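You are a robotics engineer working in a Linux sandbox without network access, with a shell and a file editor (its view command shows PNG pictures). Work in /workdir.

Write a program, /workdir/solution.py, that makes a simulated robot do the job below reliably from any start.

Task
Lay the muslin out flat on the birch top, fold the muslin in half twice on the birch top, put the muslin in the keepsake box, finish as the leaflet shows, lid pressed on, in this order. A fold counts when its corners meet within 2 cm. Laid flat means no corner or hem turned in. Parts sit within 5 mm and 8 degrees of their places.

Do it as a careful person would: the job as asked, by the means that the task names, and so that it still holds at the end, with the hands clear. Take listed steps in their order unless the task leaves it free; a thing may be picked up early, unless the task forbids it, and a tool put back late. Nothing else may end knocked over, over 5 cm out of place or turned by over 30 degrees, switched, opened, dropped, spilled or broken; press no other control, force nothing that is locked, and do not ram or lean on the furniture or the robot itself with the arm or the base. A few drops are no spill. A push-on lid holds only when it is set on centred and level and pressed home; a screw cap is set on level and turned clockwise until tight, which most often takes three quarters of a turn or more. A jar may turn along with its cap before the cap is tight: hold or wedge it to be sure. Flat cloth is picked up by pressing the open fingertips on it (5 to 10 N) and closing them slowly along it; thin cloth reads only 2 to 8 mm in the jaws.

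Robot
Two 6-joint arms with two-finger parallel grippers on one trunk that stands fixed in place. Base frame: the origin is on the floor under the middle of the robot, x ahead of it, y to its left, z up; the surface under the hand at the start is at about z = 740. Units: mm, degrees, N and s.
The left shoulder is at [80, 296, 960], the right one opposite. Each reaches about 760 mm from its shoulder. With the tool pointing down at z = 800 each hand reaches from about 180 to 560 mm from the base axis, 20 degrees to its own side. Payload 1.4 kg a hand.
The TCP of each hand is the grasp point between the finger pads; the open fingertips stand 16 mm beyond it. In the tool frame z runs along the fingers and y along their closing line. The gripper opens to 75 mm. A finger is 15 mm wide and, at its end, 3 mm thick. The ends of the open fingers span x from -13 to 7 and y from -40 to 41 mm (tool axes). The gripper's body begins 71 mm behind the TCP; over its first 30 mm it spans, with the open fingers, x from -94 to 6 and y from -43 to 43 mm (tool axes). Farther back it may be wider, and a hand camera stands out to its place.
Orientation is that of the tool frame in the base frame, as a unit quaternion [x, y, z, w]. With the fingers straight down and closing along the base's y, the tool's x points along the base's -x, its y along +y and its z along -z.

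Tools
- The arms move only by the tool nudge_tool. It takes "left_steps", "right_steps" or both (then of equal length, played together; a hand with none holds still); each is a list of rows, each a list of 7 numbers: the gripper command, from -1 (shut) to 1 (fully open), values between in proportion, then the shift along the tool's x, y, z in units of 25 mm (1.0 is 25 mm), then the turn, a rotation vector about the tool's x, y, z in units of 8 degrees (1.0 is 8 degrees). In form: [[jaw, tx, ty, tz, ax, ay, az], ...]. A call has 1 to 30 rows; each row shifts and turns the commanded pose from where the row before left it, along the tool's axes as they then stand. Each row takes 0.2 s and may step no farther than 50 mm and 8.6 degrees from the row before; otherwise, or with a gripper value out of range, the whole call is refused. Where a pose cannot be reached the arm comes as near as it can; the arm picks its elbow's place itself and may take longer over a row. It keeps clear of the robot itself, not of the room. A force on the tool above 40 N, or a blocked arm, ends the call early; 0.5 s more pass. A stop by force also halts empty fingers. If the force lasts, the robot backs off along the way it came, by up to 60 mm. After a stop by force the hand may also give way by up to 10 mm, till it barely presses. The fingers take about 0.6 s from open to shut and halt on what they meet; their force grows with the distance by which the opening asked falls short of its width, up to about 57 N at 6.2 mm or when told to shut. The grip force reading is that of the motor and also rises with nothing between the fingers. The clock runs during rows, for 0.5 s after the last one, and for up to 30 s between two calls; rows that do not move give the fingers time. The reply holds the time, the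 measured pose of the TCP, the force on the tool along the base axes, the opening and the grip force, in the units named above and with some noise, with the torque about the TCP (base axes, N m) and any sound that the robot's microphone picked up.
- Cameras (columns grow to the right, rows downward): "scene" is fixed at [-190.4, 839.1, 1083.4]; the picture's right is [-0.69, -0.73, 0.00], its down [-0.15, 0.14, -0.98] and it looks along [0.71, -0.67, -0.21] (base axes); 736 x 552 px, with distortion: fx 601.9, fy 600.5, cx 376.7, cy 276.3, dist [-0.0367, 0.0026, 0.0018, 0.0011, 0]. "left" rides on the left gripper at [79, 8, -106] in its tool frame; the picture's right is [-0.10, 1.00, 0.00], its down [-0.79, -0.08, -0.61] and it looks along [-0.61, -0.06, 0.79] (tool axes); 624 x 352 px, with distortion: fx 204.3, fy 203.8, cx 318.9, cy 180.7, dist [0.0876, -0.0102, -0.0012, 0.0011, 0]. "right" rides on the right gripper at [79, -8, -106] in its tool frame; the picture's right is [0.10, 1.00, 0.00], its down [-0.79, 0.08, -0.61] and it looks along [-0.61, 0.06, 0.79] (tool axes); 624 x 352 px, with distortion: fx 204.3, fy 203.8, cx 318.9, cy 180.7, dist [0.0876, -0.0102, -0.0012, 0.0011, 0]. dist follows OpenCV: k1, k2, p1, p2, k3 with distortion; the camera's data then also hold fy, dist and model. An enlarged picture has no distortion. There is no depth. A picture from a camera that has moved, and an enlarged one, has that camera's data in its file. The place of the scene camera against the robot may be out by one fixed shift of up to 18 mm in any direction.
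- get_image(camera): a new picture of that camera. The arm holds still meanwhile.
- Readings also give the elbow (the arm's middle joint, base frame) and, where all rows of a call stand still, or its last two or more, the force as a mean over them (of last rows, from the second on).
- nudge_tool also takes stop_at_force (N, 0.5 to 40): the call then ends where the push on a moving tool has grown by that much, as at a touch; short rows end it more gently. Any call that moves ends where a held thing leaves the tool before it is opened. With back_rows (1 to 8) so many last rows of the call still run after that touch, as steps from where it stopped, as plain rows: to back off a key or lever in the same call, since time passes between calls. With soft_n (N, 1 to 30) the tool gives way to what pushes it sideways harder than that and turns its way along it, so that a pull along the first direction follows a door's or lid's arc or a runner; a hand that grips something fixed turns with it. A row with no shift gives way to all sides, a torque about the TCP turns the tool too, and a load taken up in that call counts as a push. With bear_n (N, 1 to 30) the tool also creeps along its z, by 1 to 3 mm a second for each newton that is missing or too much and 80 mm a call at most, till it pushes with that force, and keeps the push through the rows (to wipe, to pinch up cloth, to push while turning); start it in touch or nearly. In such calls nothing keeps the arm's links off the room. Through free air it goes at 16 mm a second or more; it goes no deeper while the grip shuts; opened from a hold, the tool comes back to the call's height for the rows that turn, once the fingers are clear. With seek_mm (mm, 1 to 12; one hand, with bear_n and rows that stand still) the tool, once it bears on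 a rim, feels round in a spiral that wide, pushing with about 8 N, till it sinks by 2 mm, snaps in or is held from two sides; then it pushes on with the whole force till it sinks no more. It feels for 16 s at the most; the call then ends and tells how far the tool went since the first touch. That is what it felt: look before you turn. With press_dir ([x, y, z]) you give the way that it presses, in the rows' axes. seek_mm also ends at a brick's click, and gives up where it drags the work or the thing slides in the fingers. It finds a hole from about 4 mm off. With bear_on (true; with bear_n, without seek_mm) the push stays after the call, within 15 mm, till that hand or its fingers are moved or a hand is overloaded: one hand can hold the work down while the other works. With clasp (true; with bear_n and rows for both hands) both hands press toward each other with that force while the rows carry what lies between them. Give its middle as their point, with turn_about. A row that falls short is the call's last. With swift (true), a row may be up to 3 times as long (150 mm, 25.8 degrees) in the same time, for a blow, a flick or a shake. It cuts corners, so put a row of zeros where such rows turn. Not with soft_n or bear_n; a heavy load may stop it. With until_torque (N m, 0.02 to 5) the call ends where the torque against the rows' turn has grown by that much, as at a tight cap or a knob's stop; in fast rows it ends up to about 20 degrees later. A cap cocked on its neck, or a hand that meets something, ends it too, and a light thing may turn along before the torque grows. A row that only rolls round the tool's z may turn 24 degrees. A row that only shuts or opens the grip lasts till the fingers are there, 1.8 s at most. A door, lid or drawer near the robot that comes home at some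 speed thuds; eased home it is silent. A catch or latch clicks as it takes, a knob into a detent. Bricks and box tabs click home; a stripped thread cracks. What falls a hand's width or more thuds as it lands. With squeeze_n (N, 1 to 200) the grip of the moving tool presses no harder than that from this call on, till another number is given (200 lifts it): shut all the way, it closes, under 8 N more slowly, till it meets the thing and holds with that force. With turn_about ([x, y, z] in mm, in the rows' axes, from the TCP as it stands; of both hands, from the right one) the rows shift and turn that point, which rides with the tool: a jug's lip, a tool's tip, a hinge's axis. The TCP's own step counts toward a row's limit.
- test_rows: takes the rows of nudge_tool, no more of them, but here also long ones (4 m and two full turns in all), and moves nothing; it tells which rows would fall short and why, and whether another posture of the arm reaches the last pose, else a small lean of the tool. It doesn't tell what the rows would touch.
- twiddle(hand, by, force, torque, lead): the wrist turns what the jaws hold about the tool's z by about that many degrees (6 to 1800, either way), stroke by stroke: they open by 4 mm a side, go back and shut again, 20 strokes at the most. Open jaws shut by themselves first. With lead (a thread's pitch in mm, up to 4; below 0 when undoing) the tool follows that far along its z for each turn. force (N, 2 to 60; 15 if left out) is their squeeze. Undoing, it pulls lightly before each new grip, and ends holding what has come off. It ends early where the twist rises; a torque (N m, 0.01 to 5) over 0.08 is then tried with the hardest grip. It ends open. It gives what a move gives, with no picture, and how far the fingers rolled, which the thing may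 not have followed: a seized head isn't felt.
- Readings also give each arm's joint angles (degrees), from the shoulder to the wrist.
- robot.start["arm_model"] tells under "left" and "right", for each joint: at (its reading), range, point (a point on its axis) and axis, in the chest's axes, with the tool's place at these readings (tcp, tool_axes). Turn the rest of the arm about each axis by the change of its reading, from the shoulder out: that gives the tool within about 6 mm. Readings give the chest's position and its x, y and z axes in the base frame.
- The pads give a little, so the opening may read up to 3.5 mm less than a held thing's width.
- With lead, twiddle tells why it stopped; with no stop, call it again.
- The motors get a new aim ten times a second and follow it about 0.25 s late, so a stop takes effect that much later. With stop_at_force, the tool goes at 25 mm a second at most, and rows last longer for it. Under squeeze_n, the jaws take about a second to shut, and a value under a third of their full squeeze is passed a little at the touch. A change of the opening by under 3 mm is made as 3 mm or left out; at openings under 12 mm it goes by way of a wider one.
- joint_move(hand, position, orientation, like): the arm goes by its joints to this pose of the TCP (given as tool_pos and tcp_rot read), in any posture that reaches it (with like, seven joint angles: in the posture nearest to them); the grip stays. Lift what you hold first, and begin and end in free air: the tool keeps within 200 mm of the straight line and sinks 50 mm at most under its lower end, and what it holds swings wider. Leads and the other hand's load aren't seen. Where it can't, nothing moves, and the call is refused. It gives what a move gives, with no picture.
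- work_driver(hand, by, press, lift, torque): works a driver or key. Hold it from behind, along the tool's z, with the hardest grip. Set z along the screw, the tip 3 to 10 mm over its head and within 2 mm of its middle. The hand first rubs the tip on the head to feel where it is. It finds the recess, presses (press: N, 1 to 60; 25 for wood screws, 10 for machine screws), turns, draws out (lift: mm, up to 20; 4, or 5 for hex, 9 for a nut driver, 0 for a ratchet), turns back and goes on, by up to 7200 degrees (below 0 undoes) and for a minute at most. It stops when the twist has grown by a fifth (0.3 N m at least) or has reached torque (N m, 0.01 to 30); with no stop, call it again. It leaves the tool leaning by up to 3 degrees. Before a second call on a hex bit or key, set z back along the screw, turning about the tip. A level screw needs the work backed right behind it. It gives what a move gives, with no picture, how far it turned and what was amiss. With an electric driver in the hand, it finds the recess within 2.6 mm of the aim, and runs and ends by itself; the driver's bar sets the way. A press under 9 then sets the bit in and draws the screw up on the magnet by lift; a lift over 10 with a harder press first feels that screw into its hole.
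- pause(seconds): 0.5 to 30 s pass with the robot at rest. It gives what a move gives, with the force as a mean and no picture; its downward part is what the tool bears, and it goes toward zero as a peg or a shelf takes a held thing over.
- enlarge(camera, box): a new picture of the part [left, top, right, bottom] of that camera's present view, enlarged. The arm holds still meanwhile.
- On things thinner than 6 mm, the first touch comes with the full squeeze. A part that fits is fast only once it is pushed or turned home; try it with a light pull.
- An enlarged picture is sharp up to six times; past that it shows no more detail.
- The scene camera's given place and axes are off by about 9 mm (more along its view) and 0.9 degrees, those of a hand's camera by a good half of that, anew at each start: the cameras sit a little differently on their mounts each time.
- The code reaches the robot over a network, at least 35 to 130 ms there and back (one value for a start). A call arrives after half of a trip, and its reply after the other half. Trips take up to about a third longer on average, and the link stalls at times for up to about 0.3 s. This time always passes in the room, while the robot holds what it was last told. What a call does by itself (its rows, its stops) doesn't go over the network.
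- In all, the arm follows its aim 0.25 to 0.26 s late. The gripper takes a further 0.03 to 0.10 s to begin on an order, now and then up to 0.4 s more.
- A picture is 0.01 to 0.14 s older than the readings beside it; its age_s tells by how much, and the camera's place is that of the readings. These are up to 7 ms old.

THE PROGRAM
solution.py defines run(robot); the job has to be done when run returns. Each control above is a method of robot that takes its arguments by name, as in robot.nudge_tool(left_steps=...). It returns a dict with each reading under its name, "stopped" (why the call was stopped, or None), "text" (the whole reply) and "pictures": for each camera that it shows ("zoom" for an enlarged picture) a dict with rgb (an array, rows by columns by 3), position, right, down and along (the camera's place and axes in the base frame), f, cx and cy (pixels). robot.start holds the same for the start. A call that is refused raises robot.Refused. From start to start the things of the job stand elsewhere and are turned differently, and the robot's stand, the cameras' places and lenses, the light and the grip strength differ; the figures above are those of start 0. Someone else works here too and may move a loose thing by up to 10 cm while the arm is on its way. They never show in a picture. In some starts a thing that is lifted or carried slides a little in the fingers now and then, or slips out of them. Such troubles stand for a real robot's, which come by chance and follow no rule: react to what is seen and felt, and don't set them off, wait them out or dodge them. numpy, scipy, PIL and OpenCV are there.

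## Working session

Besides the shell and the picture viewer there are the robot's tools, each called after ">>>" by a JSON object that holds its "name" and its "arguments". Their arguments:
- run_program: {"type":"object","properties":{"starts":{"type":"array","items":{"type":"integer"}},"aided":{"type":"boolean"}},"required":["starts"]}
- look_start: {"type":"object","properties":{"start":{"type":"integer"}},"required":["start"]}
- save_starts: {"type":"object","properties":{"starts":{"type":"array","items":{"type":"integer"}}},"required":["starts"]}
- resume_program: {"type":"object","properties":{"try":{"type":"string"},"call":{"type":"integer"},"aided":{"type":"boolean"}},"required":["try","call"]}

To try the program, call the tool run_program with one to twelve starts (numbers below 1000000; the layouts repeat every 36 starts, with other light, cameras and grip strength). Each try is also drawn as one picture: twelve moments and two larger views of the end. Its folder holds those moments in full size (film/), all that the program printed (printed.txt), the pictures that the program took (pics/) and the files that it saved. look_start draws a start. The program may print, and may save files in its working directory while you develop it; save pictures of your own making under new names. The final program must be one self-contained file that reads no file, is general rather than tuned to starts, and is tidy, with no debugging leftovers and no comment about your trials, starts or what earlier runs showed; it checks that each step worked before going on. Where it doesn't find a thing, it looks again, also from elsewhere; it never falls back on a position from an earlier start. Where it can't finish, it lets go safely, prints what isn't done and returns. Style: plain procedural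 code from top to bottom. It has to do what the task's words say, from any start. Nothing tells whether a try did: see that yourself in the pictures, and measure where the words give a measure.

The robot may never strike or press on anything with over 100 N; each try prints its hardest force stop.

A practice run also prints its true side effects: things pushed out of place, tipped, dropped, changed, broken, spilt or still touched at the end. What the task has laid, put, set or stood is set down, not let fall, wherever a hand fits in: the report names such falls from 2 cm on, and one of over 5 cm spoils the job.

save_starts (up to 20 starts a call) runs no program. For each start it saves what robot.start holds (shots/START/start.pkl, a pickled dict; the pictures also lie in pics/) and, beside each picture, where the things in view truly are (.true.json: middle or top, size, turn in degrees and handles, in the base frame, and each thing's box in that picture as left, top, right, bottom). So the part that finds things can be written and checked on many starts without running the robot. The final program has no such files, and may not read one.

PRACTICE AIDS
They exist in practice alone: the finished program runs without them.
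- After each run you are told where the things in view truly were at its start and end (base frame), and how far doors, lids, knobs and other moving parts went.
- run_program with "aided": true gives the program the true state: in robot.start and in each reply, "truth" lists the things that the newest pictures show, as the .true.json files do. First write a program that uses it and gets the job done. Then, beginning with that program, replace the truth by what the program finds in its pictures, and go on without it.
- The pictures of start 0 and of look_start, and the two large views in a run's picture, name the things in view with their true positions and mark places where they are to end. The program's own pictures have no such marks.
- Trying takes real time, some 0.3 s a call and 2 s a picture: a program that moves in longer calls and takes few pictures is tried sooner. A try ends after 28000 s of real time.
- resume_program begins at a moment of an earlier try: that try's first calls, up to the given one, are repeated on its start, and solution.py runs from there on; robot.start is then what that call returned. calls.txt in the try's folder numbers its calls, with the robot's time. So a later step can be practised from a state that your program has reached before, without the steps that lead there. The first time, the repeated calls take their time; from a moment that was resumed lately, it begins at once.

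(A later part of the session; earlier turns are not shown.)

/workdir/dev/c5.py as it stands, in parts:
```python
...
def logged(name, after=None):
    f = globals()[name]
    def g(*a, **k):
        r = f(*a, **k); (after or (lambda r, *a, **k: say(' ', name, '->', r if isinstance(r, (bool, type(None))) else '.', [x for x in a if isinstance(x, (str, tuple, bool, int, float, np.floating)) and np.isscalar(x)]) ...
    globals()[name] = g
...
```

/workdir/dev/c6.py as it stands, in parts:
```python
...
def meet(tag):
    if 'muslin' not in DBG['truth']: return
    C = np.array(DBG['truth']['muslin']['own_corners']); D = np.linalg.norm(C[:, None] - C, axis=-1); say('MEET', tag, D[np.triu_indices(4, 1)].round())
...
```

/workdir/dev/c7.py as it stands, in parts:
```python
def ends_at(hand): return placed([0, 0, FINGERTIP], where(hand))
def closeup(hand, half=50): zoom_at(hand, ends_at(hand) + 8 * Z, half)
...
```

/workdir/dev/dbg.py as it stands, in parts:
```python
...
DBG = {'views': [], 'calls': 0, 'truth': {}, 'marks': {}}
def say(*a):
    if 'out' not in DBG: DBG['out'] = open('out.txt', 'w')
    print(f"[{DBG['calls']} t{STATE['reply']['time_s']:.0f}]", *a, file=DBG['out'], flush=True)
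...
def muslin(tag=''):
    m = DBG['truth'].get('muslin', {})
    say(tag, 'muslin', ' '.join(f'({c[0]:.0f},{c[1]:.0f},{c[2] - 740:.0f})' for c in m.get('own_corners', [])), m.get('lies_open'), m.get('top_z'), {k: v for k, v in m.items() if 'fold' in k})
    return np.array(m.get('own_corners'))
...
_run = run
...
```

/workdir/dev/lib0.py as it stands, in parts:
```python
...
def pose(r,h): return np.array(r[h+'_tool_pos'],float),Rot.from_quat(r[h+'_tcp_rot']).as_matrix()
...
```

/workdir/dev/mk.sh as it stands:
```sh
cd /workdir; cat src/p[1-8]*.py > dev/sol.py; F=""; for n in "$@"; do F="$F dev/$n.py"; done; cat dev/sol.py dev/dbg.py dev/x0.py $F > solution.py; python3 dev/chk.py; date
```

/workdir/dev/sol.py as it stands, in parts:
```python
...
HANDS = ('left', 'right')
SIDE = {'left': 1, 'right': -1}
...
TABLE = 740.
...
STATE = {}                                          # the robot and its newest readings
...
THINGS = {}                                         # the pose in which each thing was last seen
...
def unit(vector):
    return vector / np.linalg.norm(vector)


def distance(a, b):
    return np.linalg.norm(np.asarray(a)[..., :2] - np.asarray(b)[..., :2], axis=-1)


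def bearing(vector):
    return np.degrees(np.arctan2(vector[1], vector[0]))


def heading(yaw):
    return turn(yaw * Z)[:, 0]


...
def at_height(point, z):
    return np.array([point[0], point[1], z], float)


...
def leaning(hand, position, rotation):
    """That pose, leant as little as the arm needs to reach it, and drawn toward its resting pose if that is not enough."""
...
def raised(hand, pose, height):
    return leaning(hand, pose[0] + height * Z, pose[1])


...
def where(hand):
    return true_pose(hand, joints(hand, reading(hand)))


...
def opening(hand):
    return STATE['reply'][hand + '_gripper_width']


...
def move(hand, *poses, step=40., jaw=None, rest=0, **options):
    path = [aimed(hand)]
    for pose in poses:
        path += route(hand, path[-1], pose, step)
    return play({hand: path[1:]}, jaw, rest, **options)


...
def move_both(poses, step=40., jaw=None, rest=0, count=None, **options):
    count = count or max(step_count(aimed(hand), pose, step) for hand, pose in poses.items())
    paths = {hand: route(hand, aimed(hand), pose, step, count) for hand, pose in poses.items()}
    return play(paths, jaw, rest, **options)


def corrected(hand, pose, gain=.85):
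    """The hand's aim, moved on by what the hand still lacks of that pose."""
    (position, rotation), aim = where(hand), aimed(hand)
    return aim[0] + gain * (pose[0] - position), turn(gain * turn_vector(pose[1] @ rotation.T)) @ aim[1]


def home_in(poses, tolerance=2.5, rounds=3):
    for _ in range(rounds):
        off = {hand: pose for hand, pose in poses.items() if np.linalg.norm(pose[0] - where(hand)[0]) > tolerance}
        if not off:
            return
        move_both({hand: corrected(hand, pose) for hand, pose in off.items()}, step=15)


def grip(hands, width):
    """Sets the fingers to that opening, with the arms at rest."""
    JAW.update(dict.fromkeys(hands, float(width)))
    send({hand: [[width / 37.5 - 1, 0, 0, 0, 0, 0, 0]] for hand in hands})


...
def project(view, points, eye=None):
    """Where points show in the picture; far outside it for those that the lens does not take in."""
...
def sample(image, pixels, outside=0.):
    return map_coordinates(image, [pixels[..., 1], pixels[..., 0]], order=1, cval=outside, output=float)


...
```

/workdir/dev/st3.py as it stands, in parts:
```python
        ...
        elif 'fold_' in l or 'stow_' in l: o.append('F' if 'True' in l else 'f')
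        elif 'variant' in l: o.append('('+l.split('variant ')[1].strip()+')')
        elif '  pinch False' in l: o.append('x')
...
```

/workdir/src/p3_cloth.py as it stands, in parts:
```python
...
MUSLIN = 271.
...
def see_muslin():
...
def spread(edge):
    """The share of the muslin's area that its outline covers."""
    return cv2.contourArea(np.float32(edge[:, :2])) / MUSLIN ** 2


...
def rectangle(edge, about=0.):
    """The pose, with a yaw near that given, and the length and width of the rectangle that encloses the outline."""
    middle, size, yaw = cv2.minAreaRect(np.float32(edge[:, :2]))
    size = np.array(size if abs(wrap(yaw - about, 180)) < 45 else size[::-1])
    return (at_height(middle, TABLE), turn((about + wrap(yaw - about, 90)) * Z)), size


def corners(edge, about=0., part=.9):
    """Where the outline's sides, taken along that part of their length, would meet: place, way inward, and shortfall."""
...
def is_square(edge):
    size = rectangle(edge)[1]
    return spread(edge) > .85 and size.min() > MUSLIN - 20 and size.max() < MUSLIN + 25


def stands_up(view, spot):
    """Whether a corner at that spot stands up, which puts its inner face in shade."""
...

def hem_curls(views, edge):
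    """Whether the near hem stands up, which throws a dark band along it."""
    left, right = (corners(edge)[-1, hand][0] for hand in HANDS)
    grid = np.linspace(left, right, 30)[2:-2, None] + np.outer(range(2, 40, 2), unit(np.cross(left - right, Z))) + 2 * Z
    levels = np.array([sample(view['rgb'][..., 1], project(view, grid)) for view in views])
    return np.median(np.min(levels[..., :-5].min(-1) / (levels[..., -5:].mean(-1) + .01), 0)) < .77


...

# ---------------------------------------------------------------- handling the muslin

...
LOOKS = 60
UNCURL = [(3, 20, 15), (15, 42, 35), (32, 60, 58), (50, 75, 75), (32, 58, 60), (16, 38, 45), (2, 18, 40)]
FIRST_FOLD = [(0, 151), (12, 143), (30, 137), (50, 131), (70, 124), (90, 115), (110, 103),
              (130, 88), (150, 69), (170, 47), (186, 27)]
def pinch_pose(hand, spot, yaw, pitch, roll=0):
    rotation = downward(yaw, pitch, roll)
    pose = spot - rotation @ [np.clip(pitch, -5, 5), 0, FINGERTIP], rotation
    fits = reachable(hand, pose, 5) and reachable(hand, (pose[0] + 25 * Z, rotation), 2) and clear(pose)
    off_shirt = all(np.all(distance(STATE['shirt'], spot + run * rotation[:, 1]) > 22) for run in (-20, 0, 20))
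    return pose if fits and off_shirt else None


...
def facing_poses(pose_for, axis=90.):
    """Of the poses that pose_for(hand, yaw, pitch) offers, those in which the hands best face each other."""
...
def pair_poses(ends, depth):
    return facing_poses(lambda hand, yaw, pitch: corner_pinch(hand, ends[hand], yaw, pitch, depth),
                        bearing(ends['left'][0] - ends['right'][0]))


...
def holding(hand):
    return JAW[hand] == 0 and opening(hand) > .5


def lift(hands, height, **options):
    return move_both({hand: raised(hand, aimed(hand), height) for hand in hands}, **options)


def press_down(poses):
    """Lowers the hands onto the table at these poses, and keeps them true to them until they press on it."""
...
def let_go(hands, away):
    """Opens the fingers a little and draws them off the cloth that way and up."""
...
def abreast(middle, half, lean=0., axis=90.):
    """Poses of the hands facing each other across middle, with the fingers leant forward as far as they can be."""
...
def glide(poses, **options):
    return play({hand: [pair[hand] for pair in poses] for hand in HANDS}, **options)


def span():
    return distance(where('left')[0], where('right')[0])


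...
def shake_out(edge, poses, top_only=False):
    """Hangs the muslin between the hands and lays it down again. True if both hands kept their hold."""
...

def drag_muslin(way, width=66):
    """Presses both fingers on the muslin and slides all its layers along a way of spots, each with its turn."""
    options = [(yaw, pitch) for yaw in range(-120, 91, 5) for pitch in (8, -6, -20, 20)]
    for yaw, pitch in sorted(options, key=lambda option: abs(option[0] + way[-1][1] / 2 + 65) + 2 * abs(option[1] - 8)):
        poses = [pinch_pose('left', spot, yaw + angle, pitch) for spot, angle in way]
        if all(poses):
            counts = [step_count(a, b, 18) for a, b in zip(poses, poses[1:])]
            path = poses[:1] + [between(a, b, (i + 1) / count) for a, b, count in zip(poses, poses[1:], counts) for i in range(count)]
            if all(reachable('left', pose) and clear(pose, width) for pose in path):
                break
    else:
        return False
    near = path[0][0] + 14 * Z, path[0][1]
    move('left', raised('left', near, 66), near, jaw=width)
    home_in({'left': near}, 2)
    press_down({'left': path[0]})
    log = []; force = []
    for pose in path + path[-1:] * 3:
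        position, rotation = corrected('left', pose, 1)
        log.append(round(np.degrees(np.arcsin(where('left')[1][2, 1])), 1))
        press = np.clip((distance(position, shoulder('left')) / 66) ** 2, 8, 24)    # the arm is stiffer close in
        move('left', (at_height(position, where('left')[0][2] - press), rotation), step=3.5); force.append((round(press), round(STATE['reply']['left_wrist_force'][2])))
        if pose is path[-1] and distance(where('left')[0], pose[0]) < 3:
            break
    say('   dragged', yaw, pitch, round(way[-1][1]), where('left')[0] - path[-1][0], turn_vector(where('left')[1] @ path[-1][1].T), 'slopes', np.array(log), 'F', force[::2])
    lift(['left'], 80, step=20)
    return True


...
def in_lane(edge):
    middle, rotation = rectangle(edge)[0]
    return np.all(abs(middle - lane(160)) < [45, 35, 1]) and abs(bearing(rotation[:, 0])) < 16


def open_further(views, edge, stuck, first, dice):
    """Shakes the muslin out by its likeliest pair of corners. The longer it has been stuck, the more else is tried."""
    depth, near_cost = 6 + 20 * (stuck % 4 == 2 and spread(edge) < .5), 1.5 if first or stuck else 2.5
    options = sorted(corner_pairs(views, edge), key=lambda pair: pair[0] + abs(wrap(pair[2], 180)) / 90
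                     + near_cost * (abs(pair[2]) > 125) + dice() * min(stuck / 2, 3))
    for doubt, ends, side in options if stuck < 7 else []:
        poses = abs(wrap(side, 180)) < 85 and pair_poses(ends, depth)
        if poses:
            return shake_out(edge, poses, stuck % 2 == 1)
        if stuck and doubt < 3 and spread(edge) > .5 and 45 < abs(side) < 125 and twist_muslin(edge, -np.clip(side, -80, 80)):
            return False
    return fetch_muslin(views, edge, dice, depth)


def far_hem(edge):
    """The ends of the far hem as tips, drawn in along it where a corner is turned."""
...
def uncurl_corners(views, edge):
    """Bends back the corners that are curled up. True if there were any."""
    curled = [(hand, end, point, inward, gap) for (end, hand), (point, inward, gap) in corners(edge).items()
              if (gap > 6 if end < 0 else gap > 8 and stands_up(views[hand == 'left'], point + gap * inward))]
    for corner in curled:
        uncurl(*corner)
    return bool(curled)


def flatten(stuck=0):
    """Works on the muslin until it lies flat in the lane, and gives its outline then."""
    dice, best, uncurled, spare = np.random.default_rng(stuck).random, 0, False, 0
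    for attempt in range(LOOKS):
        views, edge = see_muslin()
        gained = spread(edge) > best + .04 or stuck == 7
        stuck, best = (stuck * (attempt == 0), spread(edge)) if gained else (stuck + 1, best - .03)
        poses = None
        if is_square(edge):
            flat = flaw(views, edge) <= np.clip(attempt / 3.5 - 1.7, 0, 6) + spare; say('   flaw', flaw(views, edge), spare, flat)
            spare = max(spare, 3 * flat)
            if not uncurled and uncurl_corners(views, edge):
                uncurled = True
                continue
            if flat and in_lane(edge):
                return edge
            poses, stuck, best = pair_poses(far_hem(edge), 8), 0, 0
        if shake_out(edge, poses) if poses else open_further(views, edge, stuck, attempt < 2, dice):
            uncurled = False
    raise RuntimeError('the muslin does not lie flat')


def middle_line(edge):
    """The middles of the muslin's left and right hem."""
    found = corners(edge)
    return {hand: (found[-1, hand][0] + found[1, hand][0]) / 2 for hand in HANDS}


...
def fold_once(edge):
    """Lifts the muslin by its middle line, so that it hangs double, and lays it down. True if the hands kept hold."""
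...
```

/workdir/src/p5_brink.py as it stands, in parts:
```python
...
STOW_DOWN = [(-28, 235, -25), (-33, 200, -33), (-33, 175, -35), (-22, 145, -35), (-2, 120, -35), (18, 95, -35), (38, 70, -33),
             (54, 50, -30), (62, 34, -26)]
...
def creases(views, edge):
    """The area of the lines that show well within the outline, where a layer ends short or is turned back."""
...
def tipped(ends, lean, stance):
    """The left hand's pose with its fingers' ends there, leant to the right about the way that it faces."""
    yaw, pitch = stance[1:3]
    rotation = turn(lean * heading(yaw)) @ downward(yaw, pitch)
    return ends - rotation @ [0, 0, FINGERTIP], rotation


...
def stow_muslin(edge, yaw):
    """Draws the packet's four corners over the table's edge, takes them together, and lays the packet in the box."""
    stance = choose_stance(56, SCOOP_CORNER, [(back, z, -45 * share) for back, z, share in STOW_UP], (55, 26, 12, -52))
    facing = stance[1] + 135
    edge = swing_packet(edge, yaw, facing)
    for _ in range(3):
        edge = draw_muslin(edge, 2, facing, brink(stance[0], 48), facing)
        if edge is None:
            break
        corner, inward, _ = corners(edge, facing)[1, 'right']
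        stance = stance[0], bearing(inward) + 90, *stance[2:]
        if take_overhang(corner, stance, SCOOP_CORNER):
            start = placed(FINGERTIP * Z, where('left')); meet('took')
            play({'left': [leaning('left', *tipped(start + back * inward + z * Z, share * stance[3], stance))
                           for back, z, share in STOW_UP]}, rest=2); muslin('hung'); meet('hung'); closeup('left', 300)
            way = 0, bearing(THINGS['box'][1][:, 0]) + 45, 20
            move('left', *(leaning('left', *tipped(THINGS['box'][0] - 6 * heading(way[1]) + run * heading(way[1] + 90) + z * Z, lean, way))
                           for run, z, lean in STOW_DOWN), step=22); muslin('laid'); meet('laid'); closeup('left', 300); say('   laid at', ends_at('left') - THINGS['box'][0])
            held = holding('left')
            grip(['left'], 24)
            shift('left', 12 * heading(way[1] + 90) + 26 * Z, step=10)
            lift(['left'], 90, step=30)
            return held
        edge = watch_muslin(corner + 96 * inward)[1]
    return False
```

```bash
cd /workdir; python3 dev/st3.py 128; cat dev/u2.py; cat dev/vl3.py
```

```text
37 0:.26 L 1:.56 L 2:.87 g[5,9,9,3] !R !R 3:.88 g[2,4,11,3] L 4:.98 g[4,4,8,4] 5:.98 g[4,4,6,4] FLAT F 6:.5 g[3,2,9,5] once [272 272   6   1 271 271.] watch [272 275   6   3 271 274.] watch [272 276   5   4 271 275.] watch [271 274   4   3 270 273.] watch [ 5  6  6  2  9 11.] f twice [ 5  6  6  2  9 11.] watch [ 5  6  6  1 10 12.] swung [ 5  6  6  1 10 12.] watch [ 5  9 10  4 14 18.] took [ 4  6  5  5  9 10.] hung [ 4  6  5  4  9 10.] laid [2 5 5 5 7 9.] F stowed [ 8  9  7  2 15 16.]
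39 !S 0:.23 L 1:.91 g[6,2,5,7] 2:.98 g[12,0,1,6] L 3:.97 g[-1,6,11,0] 4:.98 g[-1,10,6,-0] L 5:.98 g[6,5,4,2] L 6:.92 g[1,3,-2,2] L 7:.92 g[-1,8,1,1] 8:.92 g[-2,7,1,2] L 9:.86 L 10:.93 g[2,11,5,11] 11:.94 g[1,11,3,14] L 12:.88 g[0,5,1,3] L 13:.89 L 14:.91 g[8,-1,5,8] 15:.91 g[8,-1,5,6] L 16:.89 L 17:.91 g[13,3,4,5] 18:.91 g[8,3,4,5] L 19:.89 L 20:.89 L 21:.89 g[-3,5,6,9] L 22:.9 g[7,1,1,6]
42 0:.27 L 1:.59 L 2:.66 L 3:.89 g[,4,-12,,3,,6] L 4:.95 g[6,5,3,6] L 5:.86 L 6:.87 L 7:.79 L 8:.77 L 9:.82 L 10:.83 L 11:.82 L 12:.84 L 13:.73 L 14:.82 L 15:.81 L 16:.82 L 17:.79 L 18:.83 L 19:.7 L 20:.83 L 21:.75 L 22:.83
46 0:.2 x l 1:.2 L 2:.59 L 3:.77 L 4:.76 5:.64 L 6:.89 g[12,3,10,8] 7:.92 g[5,-1,7,6] l 8:.52 !R x l 9:.52 !R !R L 10:.86 g[10,16,44,1] 11:.89 g[4,19,35,1] L 12:.9 g[15,2,6,14] 13:.96 g[7,3,3,13] FLAT f 14:.42 g[3,6,5,32] once [ 23 160 224 154 201 225.] L 15:.94 g[5,9,7,6] 16:.94 g[4,10,7,5] L 17:.96 g[10,4,3,10] 18:.97 g[7,3,3,9] FLAT F 19:.5 g[3,6,6,5] once [  4 275 258 277 260  21.] 20:.5 g[3,6,6,5] L 21:.56 L 22:.7 L 23:.72 L 24:.93 g[14,4,12,17]
49 0:.22 x l 1:.25 L 2:.86 g[-15,,9,25,,9] 3:.87 g[-14,,7,27,,8] L 4:.93 g[11,3,6,1] 5:.95 g[5,0,7,2] L 6:.94 g[14,3,5,3] 7:.97 g[13,2,4,3] L 8:.94 g[10,6,9,2] 9:.98 g[-0,5,8,3] L 10:.97 g[9,3,3,5] 11:.98 g[8,2,4,3] FLAT F 12:.52 g[3,-1,9,10] once [270 255  18  25 286 272.] 13:.52 g[3,-1,10,10] L 14:.53 L 15:.8 L 16:.92 g[1,6,6,8] 17:.94 g[1,7,6,8] L 18:.94 g[5,7,3,2] 19:.94 g[4,5,5,8] FLAT x 20:.89 g[3,9,3,9] F 21:.52 g[0,-2,8,17] once [270 257  14  32 274 261.] 22:.52 g[1,-1,7,16] L 23:.47 g[16,8,-5,29] L 24:.48 g[10,10,16,3] L 25:.48 g[8,2,5,8]
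50 0:.22 L 1:.66 L 2:.95 g[6,5,5,7] 3:.96 g[4,3,5,7] FLAT F 4:.5 g[1,4,3,9] once [270 274  17  12 256 260.] watch [272 277  18  12 257 262.] watch [270 276  17  12 257 262.] watch [14  9 19  9  9 14.] f twice [14  9 19  9  9 14.] watch [12  5 23  8 13 20.] swung [12  5 23  8 13 20.] watch [11  7 22  8 14 22.] watch [12  9 22  8 15 23.] took [11  7 18  5  9 13.] hung [10  6 17  4  9 13.] laid [ 9  6 17  4  9 13.] F stowed [ 8 25 21 21 24 43.]
52 0:.24 L 1:.91 g[14,9,1,6] !R !R 2:.97 g[20,6,-1,6] L 3:.96 g[3,4,19,5] 4:.97 g[3,3,10,5] L 5:.97 g[12,9,1,4] 6:.99 g[9,7,2,5] FLAT F 7:.49 g[2,5,5,7] once [266 269   3  12 266 269.] watch [267 272   2  13 267 271.] watch [267 273   2  13 266 271.] watch [267 273   3  14 265 271.] watch [ 5  9  7  8  6 12.] f twice [ 5  9  7  8  6 12.] watch [ 4  9  8  8  8 14.] swung [ 4  9  8  8  8 14.] watch [ 4 15  9 13  9 19.] watch [ 4 16  9 13  9 20.] took [ 5 12 21  8 17 15.] hung [ 4 10 21  8 18 16.] laid [ 3 11 21  9 18 16.] F stowed [ 5  9 23  5 26 27.]
54 0:.22 x l 1:.22 x L 2:.23 L 3:.64 L 4:.69 L 5:.97 g[4,7,4,5] 6:.98 g[2,5,3,4] FLAT F 7:.51 g[3,2,2,7] once [276 273   7   5 275 272.] watch [273 269  10   6 276 272.] watch [16 12  9  6  8  5.] f twice [16 12  9  6  8  5.] watch [15 11  9  4  5  3.] swung [15 11  9  4  5  3.] watch [30 20 12 10 18  8.] took [12 10  5  4  7  4.] hung [12  9  6  4  6  3.] laid [12 10  6  4  7  4.] F stowed [16 15  6  1 10  9.]
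55 0:.23 g[-7,8,23,-8] !R L 1:.73 L 2:.97 g[9,6,9,13] 3:.98 g[5,5,6,9] L 4:.98 g[6,4,4,4] 5:.99 g[0,3,4,4] FLAT F 6:.5 g[4,2,4,6] once [268 276   5   8 265 273.] watch [267 275   6   8 265 273.] watch [266 271  11   6 268 273.] watch [10 10  6  6  8  4.] f twice [10 10  6  6  8  4.] watch [10  8  4  5  8  4.] swung [10  8  4  5  8  4.] watch [21 19  9  6 15 11.] took [9 7 4 6 9 4.] hung [9 6 3 7 8 3.] laid [8 5 2 7 9 3.] F stowed [14 18  7  6  7 11.]
57 0:.24 L 1:.6 L 2:.98 g[8,2,3,7] !R !R !R 3:.97 g[14,1,1,6] L 4:.9 L 5:.96 g[16,3,5,6] 6:.98 g[20,-0,5,6] L 7:.85 L 8:.85 L 9:.84 L 10:.83 L 11:.67 L 12:.7 L 13:.68 L 14:.8 L 15:.65 L 16:.79 L 17:.74 L 18:.79 L 19:.67 L 20:.84 L 21:.81
69 0:.27 L 1:.59 L 2:.79 L 3:.98 g[4,5,12,-1] 4:.98 g[2,6,9,-1] FLAT F 5:.53 g[3,3,5,1] once [277 277  12   2 269 269.] watch [234 233  11   2 239 238.] watch [246 246  11   2 249 249.] watch [27 26  9  2 26 25.] f twice [27 26  9  2 26 25.] 6:.31 L 7:.93 g[9,31,12,6] 8:.95 g[8,34,7,3] L 9:.98 g[6,8,9,29] 10:.98 g[5,10,4,13] L 11:.9 L 12:.98 g[9,4,7,8] 13:.98 g[10,4,6,8] L 14:.99 g[3,6,15,4] 15:.99 g[3,6,7,4] FLAT F 16:.52 g[3,2,6,6] once [260 274  10  15 255 269.]
70 0:.24 L 1:.94 g[3,12,2,11] 2:.98 g[3,16,1,4] L 3:.98 g[8,7,3,13] !? !? 4:.98 g[8,8,3,4] L 5:.97 g[8,3,5,2] 6:.98 g[6,2,5,1] FLAT F 7:.53 g[1,4,5,5] once [271 272   2   5 270 271.] watch [274 274   2   5 271 272.] watch [272 272   2   4 269 270.] watch [272 273   4   5 269 270.] watch [ 7  6 10  4 11 11.] f twice [ 7  6 10  4 11 11.] watch [ 5  5 10  4  9 10.] swung [ 5  5 10  4  9 10.] watch [15 13 10  3 20 18.] watch [17 16  7  3 20 20.] took [ 8 14  6  7  5 11.] hung [ 7 14  5  8  4 11.] laid [ 7 15  7  8  4 12.] F stowed [12 16  9  5 15 17.]
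from off import *
rows=pickle.load(open('u1.pkl','rb'))
def prep(r):
    ERROR.update(r['error']); STATE['lane']=r['lane']
    return [dict(v,rgb=cv2.imdecode(v['png'],1)*v['gain']) for v in r['views']]
def shade(view,spot):
    grid = ground(spot, (90, 90), TABLE + 2, 1.)
    pixels = project(view, grid)
    green = cv2.erode(np.uint8(sample(colour(view, 'green'), pixels) > 0), np.ones((5, 5), np.uint8)) > 0
    level, near = sample(view['rgb'][..., 1], pixels), green & (distance(grid, spot) < 30)
    return np.percentile(level[near], 3)/np.median(level[green]) if near.sum()>100 else 1
if __name__=='__main__':
  out=[]
  for r in rows:
    e=r['e']
    if not is_square(e): continue
    V=prep(r); G=corners(e); Lc=corners(e,0,.35); cs=[]
    for key,(p,inw,gap) in G.items():
        i=np.argmin(distance(r['C'],p)); d=r['C'][i]-p
        cs.append((key[0],gap,Lc[key][2],shade(V[key[1]=='left'],p+gap*inw),shade(V[key[1]!='left'],p+gap*inw),d@inw,abs(np.cross(d,inw)[2]),d[2]))
    out.append((r['tag'],r['open'],spread(e),bool(hem_curls(V,e)),bool(in_lane(e)),np.array(cs)))
  pickle.dump(out,open('u2.pkl','wb'))
from off import *
# vl3.py RUN s:a:b,s:a:b N   sequence of looks, with the pinch places
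import re
ims=[]; N=int(sys.argv[3])
for sk in sys.argv[2].split(','):
    s,A,B=map(int,sk.split(':')); r=f'../runs/{int(sys.argv[1]):03d}_start{s}'; V=load(r); O=[v for v in V if 'see_muslin' in v['tag']]
    STATE.update(pickle.load(open(r+'/log.pkl','rb'))['state']); mid=lane(170); P={}; n=-1
    for l in open(r+'/out.txt'):
        if ' look ' in l and 'muslin' in l: n=int(l.split('look ')[1].split()[0])
        if '  pinch ' in l: P[n]=('True' in l,[[float(x) for x in m] for m in re.findall(r'array\(\[ *(-?[\d.]+), *(-?[\d.]+), *[\d.]+\]\), (-?\d+)',l)])
    for k in range(A,min(B,len(O)//2)):
        m=O[2*k+1]['truth']['muslin']; a,b=(top(v,mid,(480,480),743) for v in O[2*k:2*k+2])
        im=np.where(((a.max(2)>70)&((np.arange(481)[None]<240)|(b.max(2)<70)))[...,None],a,b).copy(); im=np.clip((im.astype(float)-40)*1.3,0,255).astype(np.uint8)
        px=lambda p:(int(240-(p[1]-mid[1])),int(240-(p[0]-mid[0])))
        for j,c in enumerate(m['own_corners']): cv2.circle(im,px(c),4,(0,0,255),-1); cv2.putText(im,f'{j}',px(c),0,1,(0,0,255),2)
        ok,ps=P.get(k,(0,[]))
        for x,y,w in ps: cv2.line(im,px(np.array([x,y,0])+19*heading(w+90)),px(np.array([x,y,0])-19*heading(w+90)),(255,0,0) if ok else (255,0,255),4)
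        cv2.putText(im,f"{s}.{k} {m.get('lies_open')}",(4,470),0,1.2,(0,255,255),3); ims.append(im)
cv2.imwrite("a.png",mont(ims,N,1380//N))
```

```bash
cd /workdir/dev; python3 vl3.py 128 39:4:12,42:4:10,57:6:12 5
```

```text
(no output)
```

View /workdir/dev/a.png

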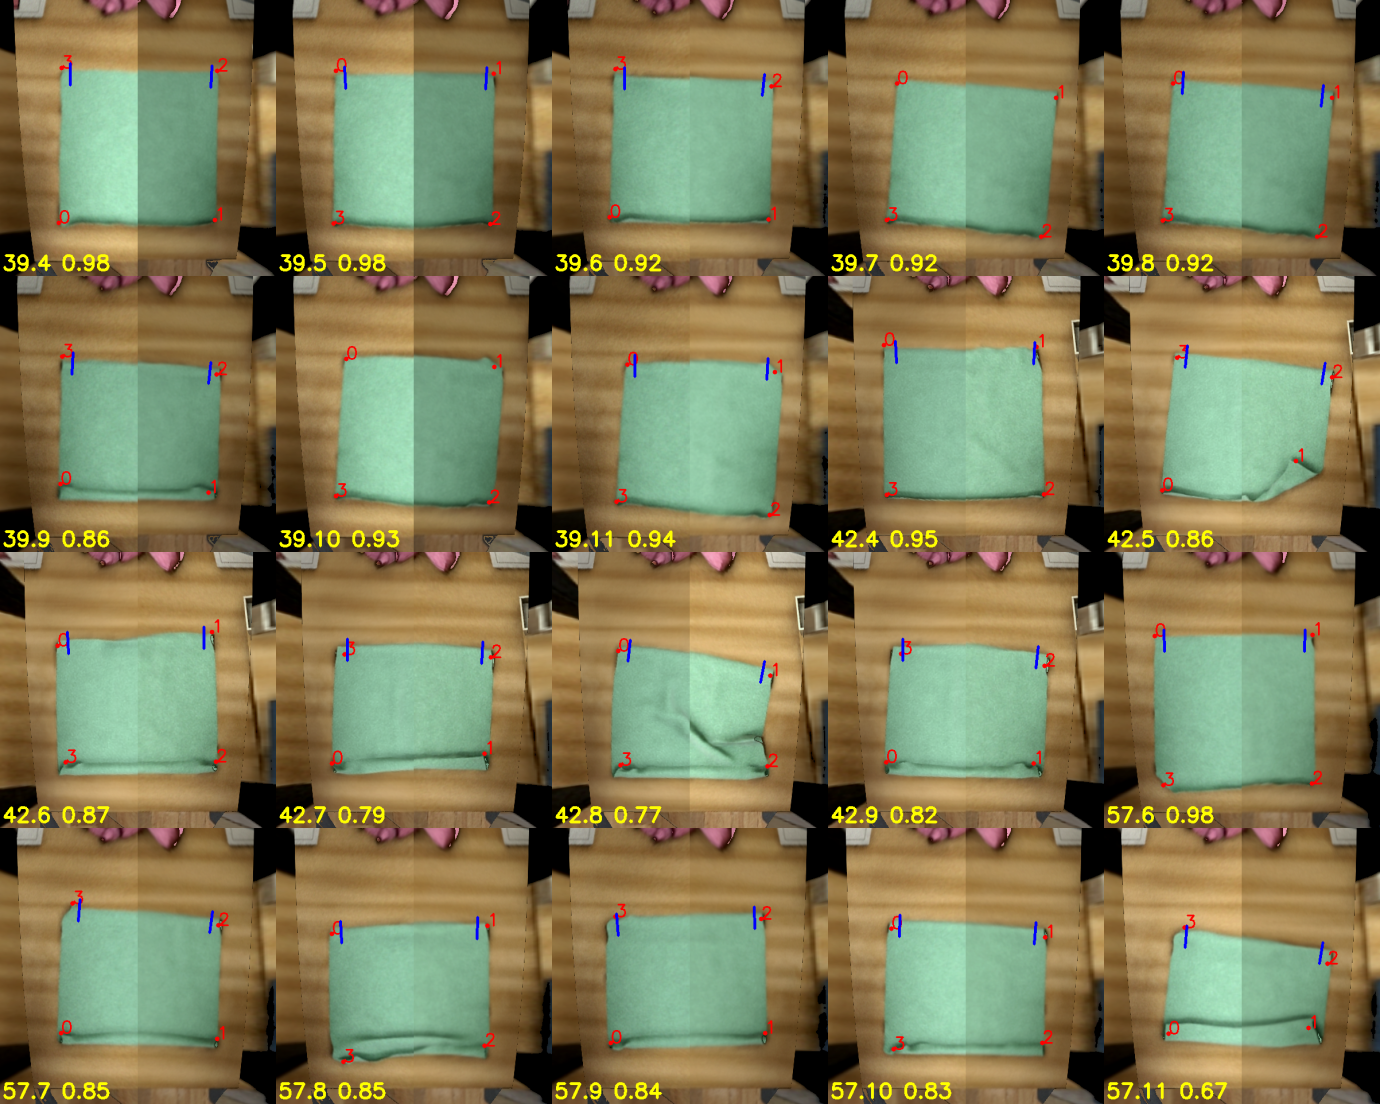

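```bash
cd /workdir; cp -r src dev/src_128; python3 - <<'E'
import re
p='src/p3_cloth.py'; s=open(p).read()
a=s.index('def hem_curls'); b=s.index('# ---------------------------------------------------------------- handling the muslin')
s=s[:a]+'''def hem_rolled(views, edge):
    """Whether the muslin lies about square but its near hem stands up or lies on top, which throws a dark band along it."""
    (_, rotation), (length, width) = rectangle(edge)
    if not (length > 180 and 245 < width < 295 and spread(edge) * MUSLIN ** 2 > .86 * length * width and rotation[0, 0] > .94):
        return False
    found = corners(edge)
    left, right = (found[-1, hand][0] for hand in HANDS)
    grid = np.linspace(left, right, 30)[2:-2, None] + np.outer(range(2, 70, 2), unit(np.cross(left - right, Z))) + 2 * Z
    levels = np.array([sample(view['rgb'][..., 1], project(view, grid)) for view in views])
    band = np.median(np.min(levels[..., :-5].min(-1) / (levels[..., -5:].mean(-1) + .01), 0))
    short = np.mean([distance(found[-1, hand][0], found[1, hand][0]) for hand in HANDS]) < MUSLIN - 9; say('   band %.2f' % band, short)
    return band < (.85 if short else .77)


def flaw(edge):
    """By about how much the muslin falls short of the full square with four sharp corners."""
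    gaps = [gap - limit for part, limit in ((.9, 13), (.35, 10.5)) for _, _, gap in corners(edge, 0, part).values()]
    return max(*gaps, 170 * (.97 - spread(edge)))


'''+s[b:]
s=s.replace('''FIRST_FOLD = [''','''UNROLL = [(0, 30, 8), (15, 52, 20), (40, 70, 30), (70, 72, 40), (95, 58, 40),
          (70, 72, 40), (40, 68, 35), (12, 54, 30), (-12, 42, 30), (-28, 38, 30)]
FIRST_FOLD = [''')
s=s.replace('''def drag_muslin(way''','''def unroll_hem(edge):
    """Sweeps a finger of each hand under the near hem, takes the hem by its faces, and bends it back until it is flat."""
    ends = {hand: corners(edge)[-1, hand][0] for hand in HANDS}
    across = unit(ends['left'] - ends['right'])
    inward, axis = np.cross(across, Z), bearing(across)
    poses = facing_poses(lambda hand, yaw, pitch: pinch_pose(hand, ends[hand] + 22 * inward - 20 * SIDE[hand] * across,
                                                             yaw, pitch, 2 * SIDE[hand]), axis)
    if not poses:
        return
    near = {hand: (position + 16 * Z, rotation) for hand, (position, rotation) in poses.items()}
    move_both({hand: raised(hand, pose, 80) for hand, pose in poses.items()}, jaw=60)
    if move_both(near, step=25):
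        home_in(near, 2, 2)
        press_down(poses)
        note_hem('pressed', ends, inward); lift(HANDS, 13, step=9); note_hem('hover', ends, inward, 1)
        hover = {hand: where(hand) for hand in HANDS}
        for width in (47, 33, 20):
            move_both({hand: corrected(hand, (position - (30 - width / 2) * inward, rotation), 1)
                       for hand, (position, rotation) in hover.items()}, jaw=width, step=8); note_hem('sweep', ends, inward, width == 20)
        grip(HANDS, 0); note_hem('shut', ends, inward, 1)
    if any(map(holding, HANDS)):
        middle, half = at_height(sum(where(hand)[0] for hand in HANDS) / 2, TABLE), span() / 2 + 4
        poses = [abreast(middle + run * inward + z * Z, half, lean, axis) for run, z, lean in UNROLL]
        glide(poses[:5], rest=2); note_hem('bent', ends, inward, 2)
        glide(poses[5:])
        home_in(poses[-1], 4, 1); note_hem('laid', ends, inward, 2)
        let_go(HANDS, -X)
    else:
        lift(HANDS, 90, jaw=45)


def drag_muslin(way''')
s=s.replace('''6 + 20 * (stuck % 4 == 2 and spread(edge) < .5)''','''6 + 18 * (stuck % 4 in (1, 2) and spread(edge) < .57)''')
s=s.replace('''if (gap > 6 if end < 0 else gap > 8 and stands_up(views[hand == 'left'], point + gap * inward))]''','''if gap > 9 and (end < 0 or stands_up(views[hand == 'left'], point + gap * inward))]''')
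a=s.index('def flatten('); b=s.index('def middle_line')
s=s[:a]+'''def flatten(stuck=0):
    """Works on the muslin until it lies flat in the lane, and gives its outline then."""
    dice, best, spare, unrolled, uncurled = np.random.default_rng(stuck).random, 0, 0, 0, False
    for attempt in range(LOOKS):
        views, edge = see_muslin()
        flat = is_square(edge) and flaw(edge) <= np.clip(attempt / 4 - 2, 0, 6) + spare; is_square(edge) and say('   flaw', flaw(edge), spare, flat)
        spare = max(spare, 3 * flat)
        if unrolled < 2 - flat and hem_rolled(views, edge):
            unroll_hem(edge)
            unrolled += 1
        elif flat and in_lane(edge):
            return edge
        elif is_square(edge) and not uncurled and uncurl_corners(views, edge):
            uncurled = True
        else:
            gained = spread(edge) > best + .04 or stuck == 7 or is_square(edge)
            stuck, best = (stuck * (attempt == 0), spread(edge)) if gained else (stuck + 1, best - .03)
            poses = is_square(edge) and pair_poses(far_hem(edge), 8)
            if shake_out(edge, poses) if poses else open_further(views, edge, stuck, attempt < 2, dice):
                unrolled, uncurled, best = 0, False, best * (not poses)
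    raise RuntimeError('the muslin does not lie flat')


'''+s[b:]
open(p,'w').write(s)
p='src/p5_brink.py'; s=open(p).read()
old=s[s.index("            move('left', *(leaning('left', *tipped(THINGS['box'][0] - 6"):s.index("            held = holding('left')")]
new='''            poses = [leaning('left', *tipped(THINGS['box'][0] - 6 * heading(way[1]) + run * heading(way[1] + 90) + z * Z, lean, way))
                     for run, z, lean in STOW_DOWN]
            move('left', *poses, step=22)
            home_in({'left': poses[-1]}, 3, 2); muslin('laid'); meet('laid'); closeup('left', 300); say('   laid at', ends_at('left') - THINGS['box'][0])
'''
s=s.replace(old,new); open(p,'w').write(s)
E
cat > dev/e70.py <<'E'
DBG['extra'] = []
def true_corners(): return np.array(DBG['truth']['muslin']['own_corners'], float)
def note_uncurl(hand, spot, inward):
    C = true_corners(); i = np.argmin(distance(C, spot)); d = C[i] - ends_at(hand)
    say('   UNCURL', hand, i, 'open', opening(hand), 'ends z %.1f' % (ends_at(hand)[2] - 740), 'corner in %.0f up %.0f' % (d @ inward, d[2]))
def note_hem(tag, ends, inward, pics=0):
    if pics:
        for h in HANDS: closeup(h, 70 * pics)
    C = true_corners(); out = []
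    for h in HANDS:
        i = np.argmin(distance(C, ends[h])); R = where(h)[1]
        out.append('%s in %.0f z %.1f w %.1f slope %.1f corner %.0f,%.0f |' % (h[0], (ends_at(h) - ends[h]) @ inward, ends_at(h)[2] - 740, opening(h), np.degrees(np.arcsin(R[2, 1] * np.sign(R[:, 1] @ inward))), (C[i] - ends[h]) @ inward, C[i][2] - 740))
    say('   HEM', tag, *out)
def table_of(r):
    views, edge = r
    if is_square(edge):
        C = true_corners(); pose, size = rectangle(edge); out = []
        for (end, h), (p, _, gap) in corners(edge).items():
            i = np.argmin(distance(C, p)); out.append('%d:%d,%d,%d(%.0f)' % (i, *np.round((C[i] - p) @ pose[1] * [-end, -SIDE[h], 1]), gap))
        say('   STATE', *out)
logged('see_muslin', table_of)
for n in ('retrieve_muslin', 'drag_muslin', 'unroll_hem'): logged(n)
class Late(Exception): pass
_send = send
def send(rows, **o):
    if STATE['reply']['time_s'] > LIMIT: raise Late()
    return _send(rows, **o)
LIMIT = 800
def pack_muslin():
    edge = flatten()
    for i in range(9):
        if i % 2 == 0:
            say('variant deep'); poses = pair_poses(far_hem(edge), 22)
            if poses: shake_out(edge, poses)
            edge = flatten()
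        else:
            fold_once(edge)
            views, edge = see_muslin(); say('   strip', rectangle(edge)[1], creases(views, edge))
            edge = flatten(1)
def main(robot):
    STATE['reply'] = robot.start
    try: _run(robot)
    except Late: say('LATE')
E
sed -i "s/elif 'variant' in l/elif 'unroll_hem ->' in l: o.append('U')\n        elif '   band' in l: o.append('b'+l.split()[3][1:])\n        elif 'variant' in l/" dev/st3.py
bash dev/mk.sh x1 x3 c5 c6 c7 e70
```

```text
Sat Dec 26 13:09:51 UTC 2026
```

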